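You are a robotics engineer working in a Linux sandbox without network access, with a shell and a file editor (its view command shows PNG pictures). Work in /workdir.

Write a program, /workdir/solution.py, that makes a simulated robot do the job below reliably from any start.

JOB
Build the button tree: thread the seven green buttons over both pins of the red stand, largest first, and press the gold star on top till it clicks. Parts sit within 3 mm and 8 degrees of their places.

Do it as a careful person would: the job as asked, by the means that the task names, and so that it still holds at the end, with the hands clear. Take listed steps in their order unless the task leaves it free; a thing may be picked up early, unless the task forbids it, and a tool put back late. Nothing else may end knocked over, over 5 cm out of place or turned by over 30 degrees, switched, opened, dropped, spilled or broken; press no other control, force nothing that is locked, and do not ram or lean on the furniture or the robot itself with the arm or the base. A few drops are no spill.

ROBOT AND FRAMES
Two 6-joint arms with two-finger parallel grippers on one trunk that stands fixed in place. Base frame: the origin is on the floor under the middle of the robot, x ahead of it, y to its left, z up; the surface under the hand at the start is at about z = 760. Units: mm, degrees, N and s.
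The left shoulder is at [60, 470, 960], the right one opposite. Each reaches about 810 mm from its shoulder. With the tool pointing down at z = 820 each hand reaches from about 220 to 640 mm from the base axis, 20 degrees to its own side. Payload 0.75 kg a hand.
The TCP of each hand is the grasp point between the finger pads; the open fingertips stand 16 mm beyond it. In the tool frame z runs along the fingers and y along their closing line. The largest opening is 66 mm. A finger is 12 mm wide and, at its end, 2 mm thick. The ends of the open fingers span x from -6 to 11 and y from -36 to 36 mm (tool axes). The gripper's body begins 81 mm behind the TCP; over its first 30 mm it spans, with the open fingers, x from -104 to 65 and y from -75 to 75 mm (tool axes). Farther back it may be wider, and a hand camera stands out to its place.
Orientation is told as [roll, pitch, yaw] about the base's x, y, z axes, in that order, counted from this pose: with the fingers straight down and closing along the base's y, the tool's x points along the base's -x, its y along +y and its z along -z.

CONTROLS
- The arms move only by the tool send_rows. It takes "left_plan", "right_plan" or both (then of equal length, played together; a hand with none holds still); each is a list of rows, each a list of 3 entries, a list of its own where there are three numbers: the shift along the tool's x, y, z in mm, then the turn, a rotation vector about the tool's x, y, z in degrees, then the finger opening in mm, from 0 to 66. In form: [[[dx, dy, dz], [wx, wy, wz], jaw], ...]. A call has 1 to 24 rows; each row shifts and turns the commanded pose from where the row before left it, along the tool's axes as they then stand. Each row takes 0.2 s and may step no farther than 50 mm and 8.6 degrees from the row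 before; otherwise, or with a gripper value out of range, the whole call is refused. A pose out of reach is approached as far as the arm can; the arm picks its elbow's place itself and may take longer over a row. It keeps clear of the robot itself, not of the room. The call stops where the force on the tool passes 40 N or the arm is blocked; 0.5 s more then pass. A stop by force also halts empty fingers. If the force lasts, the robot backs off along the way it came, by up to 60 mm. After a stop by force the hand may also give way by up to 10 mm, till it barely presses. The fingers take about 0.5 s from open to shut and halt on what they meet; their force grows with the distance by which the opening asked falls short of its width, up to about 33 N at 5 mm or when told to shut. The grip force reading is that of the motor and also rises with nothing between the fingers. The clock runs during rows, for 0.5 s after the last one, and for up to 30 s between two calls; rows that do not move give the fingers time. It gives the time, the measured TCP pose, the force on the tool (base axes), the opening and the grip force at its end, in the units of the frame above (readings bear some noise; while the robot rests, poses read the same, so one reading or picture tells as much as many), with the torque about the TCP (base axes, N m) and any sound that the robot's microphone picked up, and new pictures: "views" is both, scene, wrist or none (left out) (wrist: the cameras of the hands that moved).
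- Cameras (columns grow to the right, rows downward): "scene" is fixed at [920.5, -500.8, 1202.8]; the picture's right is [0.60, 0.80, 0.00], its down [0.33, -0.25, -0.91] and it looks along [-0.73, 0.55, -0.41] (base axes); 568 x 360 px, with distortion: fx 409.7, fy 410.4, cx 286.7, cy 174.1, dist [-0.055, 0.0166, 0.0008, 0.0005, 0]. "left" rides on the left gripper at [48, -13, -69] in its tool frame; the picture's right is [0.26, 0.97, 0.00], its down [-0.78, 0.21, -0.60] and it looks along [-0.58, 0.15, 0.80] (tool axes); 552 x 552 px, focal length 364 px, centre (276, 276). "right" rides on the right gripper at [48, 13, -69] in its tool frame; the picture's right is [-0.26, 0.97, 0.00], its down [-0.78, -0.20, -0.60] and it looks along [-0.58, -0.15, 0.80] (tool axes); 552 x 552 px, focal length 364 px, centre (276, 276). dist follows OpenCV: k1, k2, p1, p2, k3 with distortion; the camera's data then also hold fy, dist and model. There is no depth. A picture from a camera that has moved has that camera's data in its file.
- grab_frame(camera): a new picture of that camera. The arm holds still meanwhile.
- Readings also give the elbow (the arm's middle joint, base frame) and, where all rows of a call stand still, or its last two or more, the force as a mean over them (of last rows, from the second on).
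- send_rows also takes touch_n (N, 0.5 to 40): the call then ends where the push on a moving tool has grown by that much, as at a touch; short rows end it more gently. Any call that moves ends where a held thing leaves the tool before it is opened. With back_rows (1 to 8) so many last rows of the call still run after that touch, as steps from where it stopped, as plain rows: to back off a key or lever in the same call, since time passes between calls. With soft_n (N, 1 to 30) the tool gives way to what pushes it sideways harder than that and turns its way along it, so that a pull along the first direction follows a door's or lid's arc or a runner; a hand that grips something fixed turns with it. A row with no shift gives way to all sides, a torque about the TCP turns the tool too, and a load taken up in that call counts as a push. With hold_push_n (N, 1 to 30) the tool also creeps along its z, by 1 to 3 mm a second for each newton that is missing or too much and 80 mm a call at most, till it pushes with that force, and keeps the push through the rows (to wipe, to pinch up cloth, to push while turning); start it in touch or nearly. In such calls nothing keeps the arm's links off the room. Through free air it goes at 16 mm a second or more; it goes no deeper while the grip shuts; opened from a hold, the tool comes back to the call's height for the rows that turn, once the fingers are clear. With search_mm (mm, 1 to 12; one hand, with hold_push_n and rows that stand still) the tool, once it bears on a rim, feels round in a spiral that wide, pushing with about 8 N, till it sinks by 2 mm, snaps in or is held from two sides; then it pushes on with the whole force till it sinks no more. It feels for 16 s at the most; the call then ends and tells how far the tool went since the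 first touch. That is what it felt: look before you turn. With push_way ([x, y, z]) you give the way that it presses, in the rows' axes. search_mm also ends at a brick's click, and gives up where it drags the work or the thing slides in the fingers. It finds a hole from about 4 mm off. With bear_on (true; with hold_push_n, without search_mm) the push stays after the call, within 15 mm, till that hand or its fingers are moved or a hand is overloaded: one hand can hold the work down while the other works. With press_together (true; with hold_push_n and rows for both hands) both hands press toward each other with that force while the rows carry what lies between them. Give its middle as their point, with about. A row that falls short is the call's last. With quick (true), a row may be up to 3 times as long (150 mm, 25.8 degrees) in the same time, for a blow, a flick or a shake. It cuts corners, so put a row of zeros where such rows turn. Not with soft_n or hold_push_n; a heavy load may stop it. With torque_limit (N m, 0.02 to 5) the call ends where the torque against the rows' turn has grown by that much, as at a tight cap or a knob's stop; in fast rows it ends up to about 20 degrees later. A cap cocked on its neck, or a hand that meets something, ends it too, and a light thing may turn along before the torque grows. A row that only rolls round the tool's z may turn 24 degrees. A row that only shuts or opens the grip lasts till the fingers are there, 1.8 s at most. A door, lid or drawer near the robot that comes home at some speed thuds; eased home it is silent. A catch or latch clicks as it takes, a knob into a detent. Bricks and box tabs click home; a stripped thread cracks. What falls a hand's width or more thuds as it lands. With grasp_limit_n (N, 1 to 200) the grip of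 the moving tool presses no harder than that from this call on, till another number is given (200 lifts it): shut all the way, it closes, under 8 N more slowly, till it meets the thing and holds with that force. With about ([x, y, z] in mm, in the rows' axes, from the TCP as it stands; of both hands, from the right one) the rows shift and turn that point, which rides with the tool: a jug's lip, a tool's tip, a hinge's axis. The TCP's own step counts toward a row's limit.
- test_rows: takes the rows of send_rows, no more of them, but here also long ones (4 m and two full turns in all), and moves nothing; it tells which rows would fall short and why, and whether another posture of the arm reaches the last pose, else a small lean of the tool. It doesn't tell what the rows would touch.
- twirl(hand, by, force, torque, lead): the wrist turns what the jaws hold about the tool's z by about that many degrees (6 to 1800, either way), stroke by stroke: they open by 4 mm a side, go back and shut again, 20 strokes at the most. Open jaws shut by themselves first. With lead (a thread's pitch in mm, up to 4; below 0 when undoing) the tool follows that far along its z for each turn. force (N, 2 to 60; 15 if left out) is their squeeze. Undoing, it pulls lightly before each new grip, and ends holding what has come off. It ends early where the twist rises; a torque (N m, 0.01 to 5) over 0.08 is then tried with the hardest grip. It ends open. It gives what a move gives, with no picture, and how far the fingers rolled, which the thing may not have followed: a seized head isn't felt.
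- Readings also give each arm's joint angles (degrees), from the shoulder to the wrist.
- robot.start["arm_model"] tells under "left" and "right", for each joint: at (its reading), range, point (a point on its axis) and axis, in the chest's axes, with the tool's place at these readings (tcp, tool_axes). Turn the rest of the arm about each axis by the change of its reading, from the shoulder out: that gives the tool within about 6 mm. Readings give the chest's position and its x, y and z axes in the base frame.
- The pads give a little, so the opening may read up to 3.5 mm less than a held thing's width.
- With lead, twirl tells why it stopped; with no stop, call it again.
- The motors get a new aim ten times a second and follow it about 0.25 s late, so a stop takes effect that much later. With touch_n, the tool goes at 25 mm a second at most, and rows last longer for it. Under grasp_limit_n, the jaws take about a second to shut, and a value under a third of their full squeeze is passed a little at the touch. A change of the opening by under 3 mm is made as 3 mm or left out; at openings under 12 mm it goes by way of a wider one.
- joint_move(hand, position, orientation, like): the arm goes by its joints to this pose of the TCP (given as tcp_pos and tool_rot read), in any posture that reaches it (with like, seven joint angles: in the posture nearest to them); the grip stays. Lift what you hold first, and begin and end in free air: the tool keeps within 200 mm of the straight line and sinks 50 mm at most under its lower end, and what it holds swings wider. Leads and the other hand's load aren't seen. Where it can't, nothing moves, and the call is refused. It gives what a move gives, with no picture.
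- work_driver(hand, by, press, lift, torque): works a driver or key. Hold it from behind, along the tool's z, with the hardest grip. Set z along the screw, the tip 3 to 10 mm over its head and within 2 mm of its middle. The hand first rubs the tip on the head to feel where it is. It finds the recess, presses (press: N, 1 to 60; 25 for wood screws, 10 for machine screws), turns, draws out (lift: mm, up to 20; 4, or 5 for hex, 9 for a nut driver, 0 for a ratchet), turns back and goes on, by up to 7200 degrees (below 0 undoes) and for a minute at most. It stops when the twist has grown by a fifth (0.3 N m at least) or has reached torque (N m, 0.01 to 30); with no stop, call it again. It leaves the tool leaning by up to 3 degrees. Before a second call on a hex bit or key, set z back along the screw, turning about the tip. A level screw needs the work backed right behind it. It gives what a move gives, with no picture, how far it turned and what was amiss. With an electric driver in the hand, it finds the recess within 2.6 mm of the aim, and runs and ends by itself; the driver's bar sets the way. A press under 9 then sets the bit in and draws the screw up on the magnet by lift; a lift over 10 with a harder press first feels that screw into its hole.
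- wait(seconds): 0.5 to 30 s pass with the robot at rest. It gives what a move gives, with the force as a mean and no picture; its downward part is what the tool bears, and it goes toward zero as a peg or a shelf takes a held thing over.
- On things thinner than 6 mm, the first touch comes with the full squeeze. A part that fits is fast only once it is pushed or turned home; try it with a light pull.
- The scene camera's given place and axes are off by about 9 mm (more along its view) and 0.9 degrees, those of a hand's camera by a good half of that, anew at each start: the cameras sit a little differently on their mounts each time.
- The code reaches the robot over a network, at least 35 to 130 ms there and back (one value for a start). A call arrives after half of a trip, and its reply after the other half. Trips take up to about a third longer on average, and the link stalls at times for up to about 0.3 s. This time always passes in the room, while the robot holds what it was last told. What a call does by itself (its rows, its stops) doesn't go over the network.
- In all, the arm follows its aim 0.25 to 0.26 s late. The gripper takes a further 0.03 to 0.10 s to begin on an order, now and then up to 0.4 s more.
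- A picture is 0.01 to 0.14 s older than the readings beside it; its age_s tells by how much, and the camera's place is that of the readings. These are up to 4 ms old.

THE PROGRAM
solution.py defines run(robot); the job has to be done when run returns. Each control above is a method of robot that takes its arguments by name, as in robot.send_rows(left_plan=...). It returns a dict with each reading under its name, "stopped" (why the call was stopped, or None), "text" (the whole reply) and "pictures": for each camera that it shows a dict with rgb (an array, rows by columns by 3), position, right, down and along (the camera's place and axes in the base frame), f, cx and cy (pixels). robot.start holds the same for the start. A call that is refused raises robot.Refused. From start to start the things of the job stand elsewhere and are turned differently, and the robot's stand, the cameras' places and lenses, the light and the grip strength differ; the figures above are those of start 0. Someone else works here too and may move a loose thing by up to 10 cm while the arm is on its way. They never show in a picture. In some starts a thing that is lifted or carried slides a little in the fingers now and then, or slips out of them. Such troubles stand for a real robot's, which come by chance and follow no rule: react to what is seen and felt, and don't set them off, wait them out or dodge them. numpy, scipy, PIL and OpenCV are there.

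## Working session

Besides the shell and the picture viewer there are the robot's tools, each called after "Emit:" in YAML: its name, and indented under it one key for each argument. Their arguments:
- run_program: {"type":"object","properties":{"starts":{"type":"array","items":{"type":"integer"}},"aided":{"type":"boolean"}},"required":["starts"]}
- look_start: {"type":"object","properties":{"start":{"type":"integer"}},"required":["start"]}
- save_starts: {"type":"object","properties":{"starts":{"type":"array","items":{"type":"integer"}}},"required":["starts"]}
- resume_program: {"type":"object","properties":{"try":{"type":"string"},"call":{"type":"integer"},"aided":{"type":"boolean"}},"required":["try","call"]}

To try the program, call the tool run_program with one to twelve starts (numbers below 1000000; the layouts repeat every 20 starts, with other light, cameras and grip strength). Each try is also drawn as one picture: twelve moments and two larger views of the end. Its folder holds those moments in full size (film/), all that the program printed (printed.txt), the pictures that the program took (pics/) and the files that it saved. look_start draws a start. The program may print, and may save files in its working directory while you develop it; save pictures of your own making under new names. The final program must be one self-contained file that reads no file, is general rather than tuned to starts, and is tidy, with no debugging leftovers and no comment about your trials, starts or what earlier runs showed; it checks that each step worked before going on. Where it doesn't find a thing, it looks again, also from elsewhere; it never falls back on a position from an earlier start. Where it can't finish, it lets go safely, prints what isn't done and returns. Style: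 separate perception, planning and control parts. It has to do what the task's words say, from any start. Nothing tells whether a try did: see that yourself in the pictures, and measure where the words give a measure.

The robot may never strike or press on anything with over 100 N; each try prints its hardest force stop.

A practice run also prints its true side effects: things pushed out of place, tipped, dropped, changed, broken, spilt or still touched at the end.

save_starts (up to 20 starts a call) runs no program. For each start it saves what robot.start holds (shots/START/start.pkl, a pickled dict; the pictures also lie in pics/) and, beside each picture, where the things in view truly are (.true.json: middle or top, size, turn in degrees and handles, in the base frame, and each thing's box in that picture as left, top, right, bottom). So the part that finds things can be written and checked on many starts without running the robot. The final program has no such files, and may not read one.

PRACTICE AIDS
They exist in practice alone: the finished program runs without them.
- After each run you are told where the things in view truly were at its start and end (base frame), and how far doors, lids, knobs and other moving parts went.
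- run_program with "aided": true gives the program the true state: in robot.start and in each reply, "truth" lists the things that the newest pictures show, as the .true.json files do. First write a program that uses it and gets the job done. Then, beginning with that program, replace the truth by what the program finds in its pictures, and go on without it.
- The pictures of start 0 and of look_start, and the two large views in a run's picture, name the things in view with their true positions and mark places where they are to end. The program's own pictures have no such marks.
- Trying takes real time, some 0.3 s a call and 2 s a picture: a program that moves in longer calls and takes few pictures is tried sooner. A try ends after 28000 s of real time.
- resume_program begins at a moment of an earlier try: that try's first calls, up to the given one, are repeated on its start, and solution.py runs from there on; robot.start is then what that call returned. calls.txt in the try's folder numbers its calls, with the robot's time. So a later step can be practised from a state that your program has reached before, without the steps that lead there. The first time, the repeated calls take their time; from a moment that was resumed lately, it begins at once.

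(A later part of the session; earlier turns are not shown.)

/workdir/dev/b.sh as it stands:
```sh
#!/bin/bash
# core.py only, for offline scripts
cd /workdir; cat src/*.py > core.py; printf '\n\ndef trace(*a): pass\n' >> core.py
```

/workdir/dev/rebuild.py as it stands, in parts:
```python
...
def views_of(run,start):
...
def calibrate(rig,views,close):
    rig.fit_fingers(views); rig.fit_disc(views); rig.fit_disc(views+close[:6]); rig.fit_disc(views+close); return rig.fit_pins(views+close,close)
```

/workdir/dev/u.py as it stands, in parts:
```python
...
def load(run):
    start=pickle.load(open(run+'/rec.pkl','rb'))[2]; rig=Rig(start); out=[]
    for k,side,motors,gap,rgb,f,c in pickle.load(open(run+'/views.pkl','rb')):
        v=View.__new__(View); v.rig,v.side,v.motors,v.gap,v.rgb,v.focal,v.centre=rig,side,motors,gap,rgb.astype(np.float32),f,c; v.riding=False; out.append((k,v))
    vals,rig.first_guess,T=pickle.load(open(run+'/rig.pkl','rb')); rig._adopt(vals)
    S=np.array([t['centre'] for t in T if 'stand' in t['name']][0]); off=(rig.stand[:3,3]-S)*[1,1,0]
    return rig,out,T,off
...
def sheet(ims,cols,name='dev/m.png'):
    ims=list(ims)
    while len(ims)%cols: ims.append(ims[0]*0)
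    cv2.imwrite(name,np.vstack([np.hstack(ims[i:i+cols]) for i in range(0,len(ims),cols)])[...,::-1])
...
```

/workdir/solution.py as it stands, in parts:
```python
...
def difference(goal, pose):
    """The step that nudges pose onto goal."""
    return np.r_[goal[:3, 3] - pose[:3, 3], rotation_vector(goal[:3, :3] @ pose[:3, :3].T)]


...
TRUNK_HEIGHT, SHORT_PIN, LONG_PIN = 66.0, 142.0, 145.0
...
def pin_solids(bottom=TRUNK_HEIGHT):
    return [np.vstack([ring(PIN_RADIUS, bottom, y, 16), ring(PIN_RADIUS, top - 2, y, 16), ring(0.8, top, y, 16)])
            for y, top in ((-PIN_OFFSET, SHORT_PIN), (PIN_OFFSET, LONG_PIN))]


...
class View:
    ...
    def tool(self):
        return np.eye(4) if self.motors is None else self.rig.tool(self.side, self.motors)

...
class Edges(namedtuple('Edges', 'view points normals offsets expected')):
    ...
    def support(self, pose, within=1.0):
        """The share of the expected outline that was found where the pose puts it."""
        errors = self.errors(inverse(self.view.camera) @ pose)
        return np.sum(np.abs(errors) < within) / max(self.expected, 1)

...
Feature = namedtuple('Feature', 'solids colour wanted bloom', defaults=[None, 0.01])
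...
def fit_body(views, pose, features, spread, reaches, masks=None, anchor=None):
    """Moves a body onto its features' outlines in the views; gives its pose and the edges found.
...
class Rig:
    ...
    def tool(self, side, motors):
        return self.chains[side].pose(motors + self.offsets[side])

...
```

```bash
cd /workdir && sed -n 1350,1700p solution.py
```

```text
    def park_both(self):
        for arm in self.arms.values():
            arm.jaw = FULL_GAP
            self.park(arm)

    def use(self, side):
        """Gives an arm, with the other one out of its way."""
        for arm in self.arms.values():
            if arm.side != side:
                self.park(arm)
        return self.arms[side]

    # Looking

    def survey(self, ahead, aside, turn):
        views = []
        for side, way in SIDES.items():
            arm = self.use(side)
            if not self.holds_part(arm):
                arm.jaw = FULL_GAP
            for x, y in self.SURVEY:
                goal = frame([x + ahead, way * (y + aside), 1020], tool_axes(-way * (14 + turn), 0))
                if arm.chain.ease(goal) > 0:
                    views.append(self.go(arm, goal, look=True))
        return views

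    def look_at(self, arm, target, viewpoints, count=None):
        """Views of a target from those of the viewpoints that the arm gets to, or from the first so many."""
        arm.jaw = FULL_GAP
        goals = [self.planner.vantage(arm.side, target, *viewpoint) for viewpoint in viewpoints]
        return [self.go(arm, goal, look=True) for goal in [goal for goal in goals if goal is not None][:count]]

    def calibrate(self):
        """Finds the stand and the parts, looking again from other places if the first views don't tell."""
        for variation in self.VARIATIONS:
            try:
                self.rig.forget()
                self.study_stand(self.survey(*variation))
                return
            except Setback as setback:
                print(f'Looking again: {setback}.')
                self.withdraw()
        raise Impasse('the stand and its pins were not found')

    def study_stand(self, views):
        """Learns both arms' errors from the survey and from ever closer views of the stand."""
        rig = self.rig
        rig.fit_fingers(views)
        if not rig.fit_disc(views):
            raise Setback('the stand does not show')
        self.planner.loose = survey_parts(views, PARTS, self.tree)
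        self.planner.choose_main()
        close = []
        for side in sorted(SIDES, key=lambda side: side == self.planner.main):
            close += self.look_at(self.use(side), transform(rig.stand, 96 * UP), self.STAND_VIEWS[0])
        rig.fit_disc(views + close)
        close += self.look_at(self.main, transform(rig.stand, 96 * UP), self.STAND_VIEWS[1])
        for lean, back, up in ((65, 45, 15), (85, 35, 0)):
            goal = frame(rig.stand[:3, 3] + [-back, 0, LONG_PIN + up], tool_axes(0, lean))
            close.append(self.go(self.main, goal, look=True))
        rig.fit_disc(views + close)
        supports = rig.fit_pins(views + close, close)
        if np.median(supports) < 0.6:
            raise Setback('the pins do not show clearly')
        self.planner.loose = survey_parts(views, PARTS, self.tree)
        if supports[-1] < 0.4:
            self.find_stand()

    def find_stand(self):
        """Looks for the stand from above, for when its pins aren't where they were."""
        for variation in self.VARIATIONS:
            stand = sight_stand(self.survey(*variation), self.rig.stand, len(self.planner.stacked))
            if stand is not None:
                self.rig.stand = stand
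                self.planner.choose_main()
                return
        raise Impasse('the stand is no longer to be seen')

    def search(self, part):
        """Looks over the whole work surface, from new places each time, till the part shows."""
        for variation in self.VARIATIONS:
            loose = [other for other in PARTS if other not in self.planner.stacked]
            found = survey_parts(self.survey(*variation), loose, self.tree)
            self.planner.loose.update(found)
            if part in found:
                return
        raise Impasse(f'{part.name} is nowhere to be seen')

    def inspect(self, part):
        """Measures a loose part from close by, with the arm that is to take it; gives the plan for it.

        After each failed grip it is looked at from other places.
        """
        if part not in self.planner.loose:
            self.search(part)
        looked = []
        while True:
            plan, middle = self.planner.plan(part, self.failed_grips), transform(self.planner.loose[part], part.middle)
            side = plan.side if plan else side_of(middle)
            if side in looked:
                if plan is None:
                    raise Setback(f'{part.name} lies where neither hand can take it')
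                return plan
            for viewpoints in self.CLOSE_VIEWS:
                viewpoints = np.roll(viewpoints, -len(self.failed_grips), axis=0)
                pose = locate(self.look_at(self.use(side), middle, viewpoints, count=2), part, middle, self.tree)
                if pose is not None:
                    break
            else:
                del self.planner.loose[part]
                raise Setback(f'{part.name} is no longer where it was seen')
            self.planner.loose[part] = pose
            looked.append(side)

    def on_tree(self, part, view=None):
        """Whether the part sits on its seat, by the view at hand or by new ones."""
        seat = self.planner.seat(part)
        if view and seated(view, part, seat):
            return True
        return any(seated(view, part, seat) for viewpoint in self.SEAT_VIEWS
                   for view in self.look_at(self.use(self.planner.main), seat[:3, 3], [viewpoint]))

    # Handling

    def approach(self, part, plan):
        """Hovers over a part and measures it from there; gives the plan, made anew if the part is turned otherwise."""
        for _ in range(3):
            arm, pose = self.use(plan.side), self.planner.loose[part]
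            arm.jaw = float(opening_for(plan.width))
            view = self.go(arm, lifted(pose @ inverse(plan.hold), HOVER), part, look=True)
            seen = refine([view], part, pose, [1.5, 1.5, 1.5, 0.5, 0.5, 0.5], [view.hidden([self.tree])], (8, 4, 3))
            if seen.quality < 0.6 or np.linalg.norm(difference(seen.pose, pose)[:3]) > 5:
                break
            self.planner.loose[part] = seen.pose
            if np.linalg.norm(difference(seen.pose, pose)[3:]) < 10:
                return plan._replace(hold=plan.hold @ frame(axes=pose[:3, :3].T @ seen.pose[:3, :3]))
            plan = self.planner.plan(part, self.failed_grips)
            if plan is None:
                break
        self.failed_grips.append(arm.pose[:3, 1])
        raise Setback(f'{part.name} does not lie as it was seen')

    def pick(self, part, plan):
        arm, pose = self.arms[plan.side], self.planner.loose[part]
        goal = pose @ inverse(plan.hold)
        arm.settle(lifted(goal, 15), within=2.0)
        arm.settle(goal, within=1.5)
        arm.grip(0)
        if not -4.2 < arm.gap - plan.width < 2.2:
            self.failed_grips.append(goal[:3, 1])
            arm.grip(opening_for(plan.width))
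            arm.line(lifted(goal, HOVER))
            raise Setback(f'the fingers missed {part.name}')
        hold = inverse(arm.pose) @ pose
        hold[1, 3] = plan.hold[1, 3]    # the fingers centre what they close on
        self.held = Held(arm, part, hold, plan.width)
        del self.planner.loose[part]
        arm.line(lifted(arm.pose, HOVER), step=12, look=True)
        self.measure_hold()

    def measure_hold(self):
        """Measures the held part in the newest picture."""
        arm, part, hold, width = self.held
        if arm.gap < width - 6:
            raise Setback(f'{part.name} slipped out of the fingers')
        hold = in_hand(arm.view(), part, hold)
        if hold is None:
            raise Setback(f'{part.name} sits askew in the fingers')
        self.held = self.held._replace(hold=hold)

    def check_hold(self):
        """Gives the hold, measured anew if the newest picture shows that the part has slid."""
        if not unmoved(self.held.arm.view(), self.held.part, self.held.hold):
            self.measure_hold()
        return self.held.hold

    def set_down(self, spot, checked=True):
        arm, part, hold, _ = self.held
        self.go(arm, lifted(laid_down(part, spot, hold), HOVER), part, look=checked)
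        goal = laid_down(part, spot, self.check_hold() if checked else hold)
        arm.settle(lifted(goal, 12), within=3.0)
        arm.line(goal, step=6)
        arm.settle(goal, within=2.0, tries=1)
        self.release()
        self.planner.loose[part] = spot
        arm.line(lifted(goal, HOVER))

    def release(self):
        held, self.held = self.held, None
        held.arm.grip(opening_for(held.width))

    def is_on_pins(self):
        """Whether the held part is in line with the pins and well below their top."""
        arm, part, hold, _ = self.held
        place = transform(inverse(self.rig.stand) @ arm.pose @ hold, part.underside * UP)
        return np.linalg.norm(place[:2]) < 7 and LONG_PIN - place[2] > self.CAUGHT[part.kind]

    def take_bearings(self):
        """Brings the hold and the stand's pose up to date from the newest picture; tells whether the pins showed."""
        hold, (arm, part, _, _) = self.check_hold(), self.held
        stand = sight_pins(arm.view(), self.rig.stand, PARTS.index(part), (arm.pose @ hold, part.solids))
        if stand is not None:
            self.rig.stand = stand
        return stand is not None

    def check_reach(self):
        arm, part, hold, _ = self.held
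        if arm is not self.main or self.planner.threading(part, hold[None])[0][0] < -5:
            raise Setback(f'{part.name} cannot be threaded as it is held')

    def hover(self):
        """Carries the held part over the pins; tells whether they show there."""
        arm, part, hold, _ = self.held
        self.check_reach()
        self.go(self.use(arm.side), self.planner.over_pins(part, hold, 25), part, look=True)
        return self.take_bearings()

    def catch_pins(self):
        """Lines the held part up over the pins and dips it, a little aside after each miss, till they enter."""
        if not self.hover():
            self.find_stand()
            self.hover()
        for aside in self.ASIDE:
            self.check_reach()
            arm, part, hold, _ = self.held
            along = rotation(heading_of((self.rig.stand - arm.view().camera)[:3, 3]) * UP)
            goal = shifted(self.planner.over_pins(part, hold, 6), along[:, :2] @ aside)
            underside = transform(hold, part.underside * UP)
            arm.line(lifted(goal, 7))
            arm.settle(goal, within=1.2 if part is STAR else 2.0, tries=4)
            arm.trim(underside, transform(goal, underside))
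            arm.dip(underside, self.rig.stand[2, 3] + LONG_PIN - 12)
            if self.is_on_pins():
                return
            arm.line(lifted(goal, 19), look=True)
            self.take_bearings()
        raise Setback(f'{self.held.part.name} did not go onto the pins')

    def thread(self):
        """Threads the held part, lets go of it on its seat and draws back."""
        self.catch_pins()
        arm, part, hold, _ = self.held
        if part is not STAR:
            seat, underside = self.planner.seat(part), transform(hold, part.underside * UP)
            level = seat[2, 3] + part.underside + 1
            arm.line(self.planner.over_pins(part, hold, level - self.rig.stand[2, 3] - LONG_PIN), step=8, learn=False)
            if abs(transform(arm.pose, underside)[2] - level) < 8:
                arm.dip(underside, level)
        self.release()
        arm.line(arm.pose @ frame(-55 * UP), look=True)

    def recover(self):
        """Empties the hand safely: on the pins the part is let go, elsewhere it is laid on the board."""
        if self.held:
            arm, part, hold, width = self.held
            arm.grip(0)
            if arm.gap < width - 6 or self.is_on_pins():
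                self.release()
                arm.line(arm.pose @ frame(-40 * UP))
                return
            arm.line(lifted(arm.pose, 15))
            spot = self.planner.resting_place(arm.side, part, hold, width)
            if spot is None:
                raise Setback(f'there is no place to lay {part.name} down')
            self.set_down(spot, checked=False)

    def place(self, part):
        """Gets a part onto the tree, by way of the board where one hold doesn't serve for it all."""
        self.failed_grips = []
        for attempt in range(self.ATTEMPTS):
            try:
                self.recover()
                if attempt % 4 == 3:
                    self.planner.loose.pop(part, None)    # takes stock of all that lies about
                if attempt and part not in self.planner.loose and self.on_tree(part):
                    break
                plan = self.approach(part, self.inspect(part))
                self.pick(part, plan)
                if plan.spot is not None:
                    self.set_down(plan.spot)
                    continue
                self.thread()
                if self.on_tree(part, self.main.view()):
                    break
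            except Setback as setback:
                print(f'Trying again: {setback}.')
        else:
            raise Impasse(f'{part.name} could not be threaded')
        self.planner.stacked.append(part)

    def press_star(self):
        """Presses on the star's shoulders, a fingertip on each, till it clicks."""
        arm, corner = self.main, np.array([FINGER_TIP_X[1], 0, FINGER_TIP_Z])
        goal = self.planner.pressing(corner)
        arm.jaw = 22.0
        self.go(arm, lifted(goal, 25))
        arm.settle(lifted(goal, 6), within=1.2)
        try:
            arm.line(lifted(goal, -1), step=3, learn=False)
            arm.press(range(6, 35, 4))
        finally:
            arm.line(lifted(goal, HOVER), learn=False)

    def top_off(self):
        """Puts the star on and presses it till it has clicked and is seen in its place."""
        for _ in range(self.PRESSES):
            if STAR not in self.planner.stacked:
                self.main.clicks = 0
                self.place(STAR)
            try:
                self.press_star()
            except Setback as setback:
                print(f'Checking the star: {setback}.')
            if not self.on_tree(STAR):
                self.planner.stacked.remove(STAR)
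            elif self.main.clicks:
                return
        raise Impasse('the star did not click home')

    def build(self):
        self.calibrate()
        for part in BUTTONS:
            self.place(part)
        self.top_off()

    def withdraw(self):
        """Lays down whatever is held and takes both hands clear."""
        for _ in range(3):
            try:
                self.recover()
                self.park_both()
                return
            except Setback as setback:
                print(f'While withdrawing: {setback}.')


def run(robot):
    job = Job(robot)
    try:
        job.build()
        print('Done: the seven buttons are threaded and the star has clicked home.')
    except (Impasse, Setback) as trouble:
        missing = [part.name for part in PARTS if part not in job.planner.stacked]
        print(f'Not done: {trouble}. Not on the tree: {", ".join(missing) or "nothing"}.')
    finally:
        job.withdraw()
```

```bash
cd /workdir && awk '$2>180 && $2<300' runs/022_start310709/calls.txt | awk '{printf "%s:%s ", $1,$2}'; echo; ls runs/022_start310709/pics | grep png | tr '\n' ' '; cat runs/022_start310709/pics/002_left.json | head -c 900; cat dev/rebuild.py | head -60
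```

```text
80:181.6 81:185.1 82:191.0 83:193.2 84:194.3 85:195.3 86:196.7 87:198.1 88:203.8 89:206.0 90:207.1 91:208.1 92:209.1 93:210.9 94:212.8 95:213.8 96:215.2 97:216.6 98:221.0 99:223.6 100:226.9 101:227.9 102:228.9 103:230.0 104:231.0 105:232.0 106:233.4 107:234.8 108:240.3 109:241.4 110:242.4 111:243.4 112:245.5 113:247.1 114:248.1 115:249.5 116:250.9 117:255.1 118:257.9 119:263.7 120:264.8 121:265.8 122:267.2 123:268.9 124:270.1 125:275.7 126:277.9 127:280.8 128:281.9 129:282.9 130:284.3 131:285.8 132:291.1 133:292.2 134:293.2 135:294.2 136:296.2 137:297.4 138:299.1 
000_left.png 000_right.png 000_scene.png 002_left.png 003_left.png 005_left.png 006_left.png 009_right.png 010_right.png 011_right.png 013_right.png 016_left.png 017_left.png 019_left.png 022_right.png 023_right.png 025_right.png 026_right.png 028_right.png 029_right.png 033_right.png 034_right.png 037_right.png 038_right.png 039_right.png 044_right.png 046_right.png 056_right.png 057_right.png 059_right.png 060_right.png 067_right.png 068_right.png 077_right.png 078_right.png 079_right.png 081_right.png 086_right.png 088_right.png 094_right.png 102_right.png 103_right.png 104_right.png 107_right.png 112_right.png 114_right.png 123_right.png 124_right.png 126_right.png 127_right.png 135_right.png 137_right.png 145_right.png 146_right.png 147_right.png 148_right.png 155_right.png 156_right.png 158_right.png 162_right.png 163_right.png 169_right.png 174_right.png 179_right.png 189_right.png 190_right.png 191_right.png 195_right.png 196_right.png 202_right.png 210_right.png 213_left.png 214_left.png 216_right.png 217_right.png 218_right.png 223_right.png 224_right.png 229_right.png 238_right.png 240_left.png 241_left.png 242_left.png 243_left.png 245_right.png 246_right.png 248_right.png 249_right.png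 251_left.png 252_left.png 253_left.png 255_right.png 256_right.png 257_right.png 259_right.png 261_right.png 264_right.png 270_right.png 272_right.png 279_right.png 280_right.png 281_right.png 285_right.png 287_right.png 293_right.png 304_right.png {"position": [208.4, 352.0, 1090.7], "right": [-0.0162, 0.9997, -0.0179], "down": [0.8003, 0.0237, 0.5992], "along": [0.5994, -0.0046, -0.8005], "f": 364.1, "cx": 276.0, "cy": 276.0, "age_s": 0.038}# views of an unrecorded run, rebuilt from its pictures' camera data
from u import *
import json,os
def views_of(run,start):
    rig=Rig(start); V={}
    for f in sorted(glob.glob(run+'/pics/*_left.json')+glob.glob(run+'/pics/*_right.json')):
        n,side=os.path.basename(f)[:-5].split('_'); j=json.load(open(f))
        if int(n)==0: continue
        cam=frame(j['position'],rotation(rotation_vector(np.c_[j['right'],j['down'],j['along']])))
        motors=rig.chains[side].angles(cam@inverse(rig.given_mounts[side]))
        V[int(n)]=(side,motors,j,f[:-5]+'.png')
    def get(n,gap=66):
        side,motors,j,f=V[n]; return View(rig,side,motors,gap,dict(j,rgb=cv2.imread(f)[...,::-1]))
    return rig,get,sorted(V)
def calibrate(rig,views,close):
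    rig.fit_fingers(views); rig.fit_disc(views); rig.fit_disc(views+close[:6]); rig.fit_disc(views+close); return rig.fit_pins(views+close,close)
```

```bash
cd /workdir && python3 - <<'E'
import cv2, numpy as np
fs=['06_185s','07_233s','08_293s']
ims=[cv2.imread(f'runs/022_start310709/film/{f}.png')[130:400,90:400] for f in fs]
cv2.imwrite('/tmp/shift.png', cv2.resize(np.hstack(ims),None,fx=1.8,fy=1.8,interpolation=cv2.INTER_CUBIC))
E
```

```text
(no output)
```

View /tmp/shift.png

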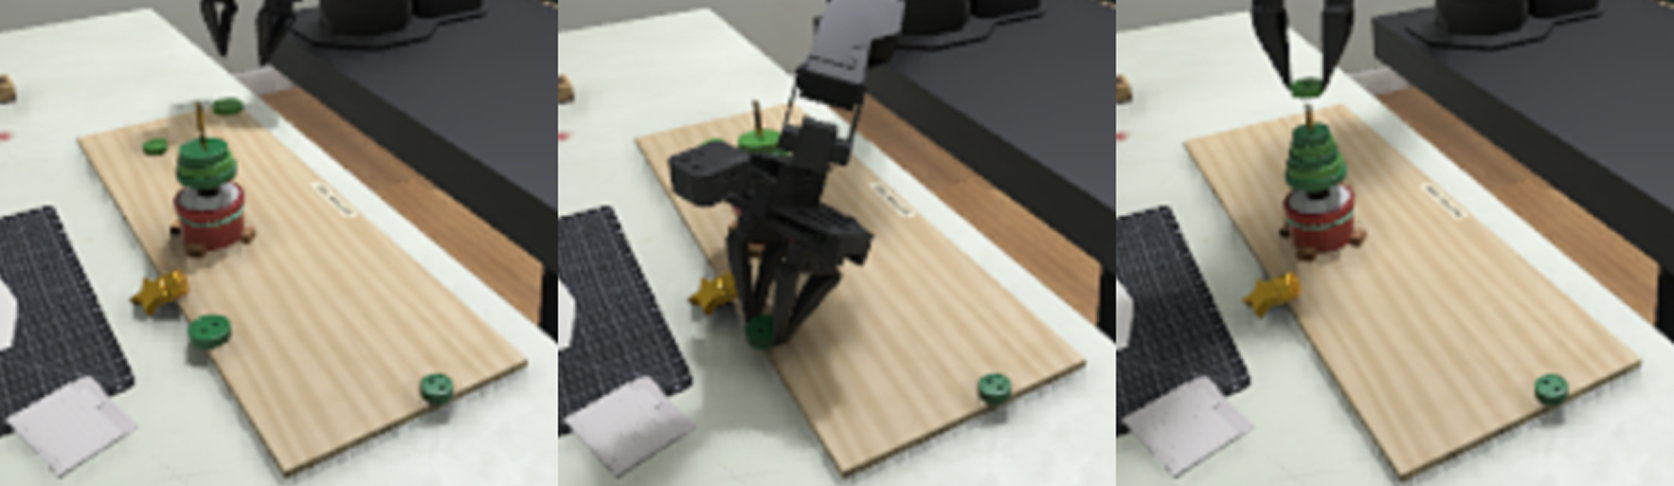

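```bash
cd /workdir && cat dev/u.py | head -30; ls shots | head -40 | tr '\n' ' '
```

```text
import sys,pickle,time,glob; sys.path[:0]=['/workdir','/workdir/dev']
from core import *; import rec,core
np.set_printoptions(precision=2,suppress=True,linewidth=170)
def slope_of(pose): return np.degrees(np.arccos(np.clip(pose[2, 2], -1, 1)))
def load(run):
    start=pickle.load(open(run+'/rec.pkl','rb'))[2]; rig=Rig(start); out=[]
    for k,side,motors,gap,rgb,f,c in pickle.load(open(run+'/views.pkl','rb')):
        v=View.__new__(View); v.rig,v.side,v.motors,v.gap,v.rgb,v.focal,v.centre=rig,side,motors,gap,rgb.astype(np.float32),f,c; v.riding=False; out.append((k,v))
    vals,rig.first_guess,T=pickle.load(open(run+'/rig.pkl','rb')); rig._adopt(vals)
    S=np.array([t['centre'] for t in T if 'stand' in t['name']][0]); off=(rig.stand[:3,3]-S)*[1,1,0]
    return rig,out,T,off
def crop(v,c,half,size=300,bodies=(),pts=()):
    c=np.round(c); im=cv2.getRectSubPix(np.ascontiguousarray(v.rgb),(2*half,2*half),(float(c[0])+.5,float(c[1])+.5)); k=size/2/half
    im=cv2.resize(np.clip(im,0,255).astype(np.uint8),(size,size),interpolation=cv2.INTER_CUBIC)
    P=[outline(v,pose,solids)[1] for pose,solids in bodies]+list(pts)
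    for px in P:
        for p in px: cv2.circle(im,tuple(np.round((p-c-.5+half)*k-.5).astype(int)),1,(255,0,255),-1)
    return im
def sheet(ims,cols,name='dev/m.png'):
    ims=list(ims)
    while len(ims)%cols: ims.append(ims[0]*0)
    cv2.imwrite(name,np.vstack([np.hstack(ims[i:i+cols]) for i in range(0,len(ims),cols)])[...,::-1])
def cases(run,name):
    start,values,first,out=pickle.load(open(run+'/cases.pkl','rb')); rig=Rig(start); rig.first_guess=first; rig._adopt(values)
    for d in out:
        if d['name']==name:
            d['view']=View(rig,d['side'],d['motors'],d['gap'],d['pic']); d['part']=[p for p in PARTS if p.width==d.get('width',PARTS[d.get('stacked',0)].width)][0]; yield d
def dataset(run,*names):
    start,values,first,out=pickle.load(open(run+'/set.pkl','rb')); rig=Rig(start); rig.first_guess=first; rig._adopt(values)
    def unpack(x):
0 1 10 11 12 13 14 15 16 17 18 19 2 3 4 5 6 7 8 9 
```

Emit:
save_starts:
  starts: [310709,280401]

```text
shots/310709: start.pkl, pics/000_scene.true.json, pics/000_right.true.json, pics/000_left.true.json
shots/280401: start.pkl, pics/000_scene.true.json, pics/000_right.true.json, pics/000_left.true.json
```

```bash
cd /workdir && bash dev/b.sh >/dev/null 2>&1; md5sum solution.py; cat > dev/shift.py <<'E'
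from rebuild import *
for s in (310709,280401):
    run=f'runs/022_start{s}'
    start=pickle.load(open(f'shots/{s}/start.pkl','rb'))
    rig,get,ns=views_of(run,start)
    views=[get(n) for n in ns[:8]]; close=[get(n) for n in ns[8:19]]
    print(s,ns[:21],np.round(calibrate(rig,views,close),2))
    S=rig.stand.copy()
    for n in ns[19:]:
        v=get(n,40)
        tcp=v.tool[:3,3]
        line=f'{n:4d} {v.side[0]} tcp {np.round(tcp)} '
        for stacked in range(0,8):
            pass
        pose=S; best=None
        for stacked in range(0,8):
            bottom=TRUNK_HEIGHT+10*stacked
            bare=Feature(pin_solids(bottom),goldness,lambda p,b=bottom:p[:,2]>b+2,bloom=1.0)
            try: p,(e,)=fit_body([v],S,[bare],[5,5,.01,.01,.01,2],(25,12,6,3))
            except Exception: continue
            if e.expected>15 and e.support(p)>.6: best=(stacked,e.support(p),difference(p,S)[[0,1,5]]); break
        if best: print(line,best[0],round(best[1],2),best[2])
E
cd dev && timeout 550 python3 shift.py 2>&1 | head -120
```

```text
6da3a43fcb6e351ae2b049dc9428e9b9  solution.py
Traceback (most recent call last):
  File "/workdir/dev/shift.py", line 4, in <module>
    start=pickle.load(open(f'shots/{s}/start.pkl','rb'))
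                      ~~~~^^^^^^^^^^^^^^^^^^^^^^^^^^^^^
FileNotFoundError: [Errno 2] No such file or directory: 'shots/310709/start.pkl'
```

```bash
cd /workdir && timeout 550 python3 dev/shift.py 2>&1 | head -130
```

```text
310709 [2, 3, 5, 6, 9, 10, 11, 13, 16, 17, 19, 22, 23, 25, 26, 28, 29, 33, 34, 37, 38] [0.32 0.59 0.69 0.84 0.47 0.85 0.9  0.98 0.92 0.98 0.98]
  39 r tcp [ 329. -106.  820.]  0 0.98 [ 0.78 -0.55 -0.12]
  44 r tcp [ 331. -107.  823.]  0 0.98 [ 0.33 -0.32  0.1 ]
  46 r tcp [ 418. -142.  956.]  0 0.79 [-0.57 -0.27 -0.23]
  56 r tcp [ 394. -145.  905.]  0 0.82 [-0.55 -0.56  0.12]
  68 r tcp [ 414. -142.  959.]  0 0.69 [-1.27 -0.24  0.6 ]
  77 r tcp [ 392. -148.  918.]  0 0.73 [-0.58 -0.81  0.58]
  88 r tcp [ 417. -143.  956.]  3 0.69 [-1.12 -0.72  0.36]
  94 r tcp [ 418. -144.  957.]  3 0.67 [-0.99 -1.08  0.75]
 102 r tcp [ 408. -155.  923.]  1 0.63 [-0.36 -1.09  0.28]
 114 r tcp [ 418. -145.  953.]  3 0.64 [-0.78 -1.49  0.62]
 123 r tcp [ 406. -157.  936.]  2 0.6 [ 0.08 -1.54  1.32]
 137 r tcp [ 418. -146.  959.]  3 0.67 [-0.58 -0.58 -0.76]
 145 r tcp [ 417. -168.  944.]  4 0.69 [-0.84 -0.63  0.39]
 169 r tcp [ 424. -144.  957.]  5 0.65 [5.5  0.03 3.41]
 196 r tcp [ 423. -144.  960.]  5 0.63 [ 5.02 -0.03  2.3 ]
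 202 r tcp [ 423. -143.  957.]  4 0.64 [5.7  0.19 1.98]
 224 r tcp [ 423. -148.  965.]  5 0.66 [5.7  0.36 1.83]
 229 r tcp [ 422. -149.  957.]  5 0.64 [5.75 0.23 1.7 ]
 238 r tcp [ 413. -170.  962.]  7 1.0 [ 5.67 -0.27  2.34]
 287 r tcp [ 417. -143.  951.]  7 0.98 [3.44 0.53 1.23]
280401 [2, 3, 5, 6, 9, 10, 11, 13, 16, 17, 19, 22, 23, 25, 26, 28, 29, 31, 33, 36, 37] [0.92 1.   0.98 0.96 0.91 0.97 1.   0.94 1.   0.98 0.96]
  36 r tcp [343. -74. 843.]  0 0.93 [0.21 0.47 0.25]
  38 r tcp [ 353. -108.  901.]  0 0.72 [-0.75  0.46 -0.11]
  40 r tcp [315. -62. 899.]  0 0.92 [-1.35  0.05 -0.15]
  41 r tcp [408.  11. 822.]  0 0.96 [ 0.43 -0.27  0.57]
  47 r tcp [407.  10. 818.]  0 0.97 [ 0.51 -0.01  0.62]
  49 r tcp [463. -59. 960.]  0 0.86 [-0.   -0.12  1.51]
  59 r tcp [440. -68. 900.]  0 0.79 [-0.44 -0.18  0.08]
  63 r tcp [ 502. -151.  824.]  0 0.8 [-0.77  0.54  0.58]
  70 r tcp [ 501. -151.  819.]  0 0.78 [-1.07  0.34  0.45]
  73 r tcp [465. -59. 960.]  1 0.64 [-1.11 -0.98 -0.49]
  83 r tcp [450. -71. 916.]  0 0.7 [-0.51 -0.26  0.97]
  96 r tcp [462. -58. 962.]  0 0.69 [-0.61 -0.44  0.8 ]
 105 r tcp [437. -59. 925.]  0 0.6 [-1.14 -0.72  2.18]
 115 r tcp [464. -56. 965.]  2 0.67 [-1.24 -0.56  1.01]
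 124 r tcp [449. -71. 934.]  2 0.65 [-1.31 -0.85  1.26]
 136 l tcp [344. -63. 822.]  4 0.86 [-0.12 -1.13  0.  ]
 161 r tcp [462. -58. 957.]  2 0.64 [-1.33 -1.16  0.52]
 170 r tcp [448. -69. 943.]  3 0.62 [-0.52 -0.83  0.93]
 183 l tcp [338. -68. 826.]  4 0.69 [-0.3  -1.09 -0.58]
 204 r tcp [463. -60. 960.]  4 0.65 [-0.98 -1.44  0.57]
 212 r tcp [447. -73. 959.]  5 0.7 [-0.43 -1.1   1.63]
 218 l tcp [476.  15. 820.]  6 0.81 [-1.16  2.73 -3.92]
 223 l tcp [475.  11. 819.]  6 0.85 [-1.21  3.34 -3.38]
 226 l tcp [334. -67. 823.]  6 0.91 [-1.18 -1.2  -0.69]
 247 r tcp [464. -59. 959.]  5 0.63 [ 4.26 -0.55  1.44]
 254 r tcp [467. -57. 955.]  5 0.66 [ 4.78 -0.33  1.78]
 262 r tcp [457. -71. 962.]  7 0.94 [ 3.93 -1.21  1.84]
 272 r tcp [456. -48. 955.]  7 0.93 [ 1.48 -0.42  0.53]
```

```bash
cd /workdir && cat > dev/shift2.py <<'E'
from rebuild import *
ims=[]
for s,lo,hi in ((310709,146,196),(280401,226,247)):
    run=f'runs/022_start{s}'
    start=pickle.load(open(f'shots/{s}/start.pkl','rb'))
    rig,get,ns=views_of(run,start)
    views=[get(n) for n in ns[:8]]; close=[get(n) for n in ns[8:19]]
    calibrate(rig,views,close)
    for n in ns:
        if lo<=n<=hi:
            v=get(n,40); t=v.tool
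            print(s,n,v.side,np.round(t[:3,3]),'z',np.round(t[:3,2],2),'y',np.round(t[:3,1],2))
            im=cv2.resize(np.clip(v.rgb,0,255).astype(np.uint8),(320,320)); cv2.putText(im,f'{s}:{n}',(4,16),0,.55,(255,255,0),2); ims.append(im)
sheet(ims,6,'/tmp/m.png')
E
timeout 550 python3 dev/shift2.py
```

```text
310709 146 right [ 409. -354.  841.] z [ 0.1  -0.01 -1.  ] y [0.15 0.99 0.01]
310709 147 right [ 404. -364.  828.] z [ 0.16  0.13 -0.98] y [-0.61  0.8   0.01]
310709 148 right [ 414. -359.  820.] z [ 0.08 -0.35 -0.93] y [ 0.97  0.26 -0.01]
310709 155 right [ 406. -364.  827.] z [ 0.16  0.13 -0.98] y [-0.61  0.8   0.  ]
310709 156 right [ 406. -374.  841.] z [ 0.    0.09 -1.  ] y [-0.97  0.23  0.02]
310709 158 right [ 408. -275.  820.] z [-0.19  0.27 -0.94] y [-0.81 -0.59 -0.01]
310709 162 right [ 409. -275.  822.] z [-0.19  0.29 -0.94] y [-0.81 -0.58 -0.02]
310709 163 right [ 421. -144.  957.] z [ 0.18  0.28 -0.94] y [-0.87  0.5  -0.01]
310709 169 right [ 424. -144.  957.] z [ 0.16  0.29 -0.94] y [-0.87  0.48 -0.  ]
310709 174 right [ 425. -139.  953.] z [ 0. -0. -1.] y [-0.89  0.46 -0.  ]
310709 179 right [ 429. -136.  950.] z [-0.21 -0.3  -0.93] y [-0.88  0.47  0.05]
310709 189 right [297.  42. 830.] z [ 0.01  0.2  -0.98] y [-1.    0.08  0.01]
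310709 190 right [305.  42. 849.] z [-0.05  0.07 -1.  ] y [-0.82 -0.57  0.  ]
310709 191 right [302.  59. 822.] z [-0.    0.33 -0.94] y [-1.  0.  0.]
310709 195 right [298.  60. 819.] z [-0.01  0.33 -0.94] y [-1.    0.    0.01]
310709 196 right [ 423. -144.  960.] z [ 0.27  0.2  -0.94] y [-0.54  0.84  0.02]
280401 226 left [334. -67. 823.] z [ 0.58 -0.   -0.81] y [-0.02  1.   -0.01]
280401 234 right [326. -61. 835.] z [ 0.08  0.03 -1.  ] y [-0.52  0.86 -0.01]
280401 235 right [336. -74. 828.] z [ 0.05  0.2  -0.98] y [-0.97  0.25 -0.  ]
280401 238 right [335. -65. 825.] z [ 0.05 -0.35 -0.94] y [0.99 0.11 0.01]
280401 245 right [339. -68. 819.] z [ 0.04 -0.35 -0.94] y [1.   0.1  0.01]
280401 247 right [464. -59. 959.] z [ 0.24  0.26 -0.94] y [-0.73  0.68  0.01]
```

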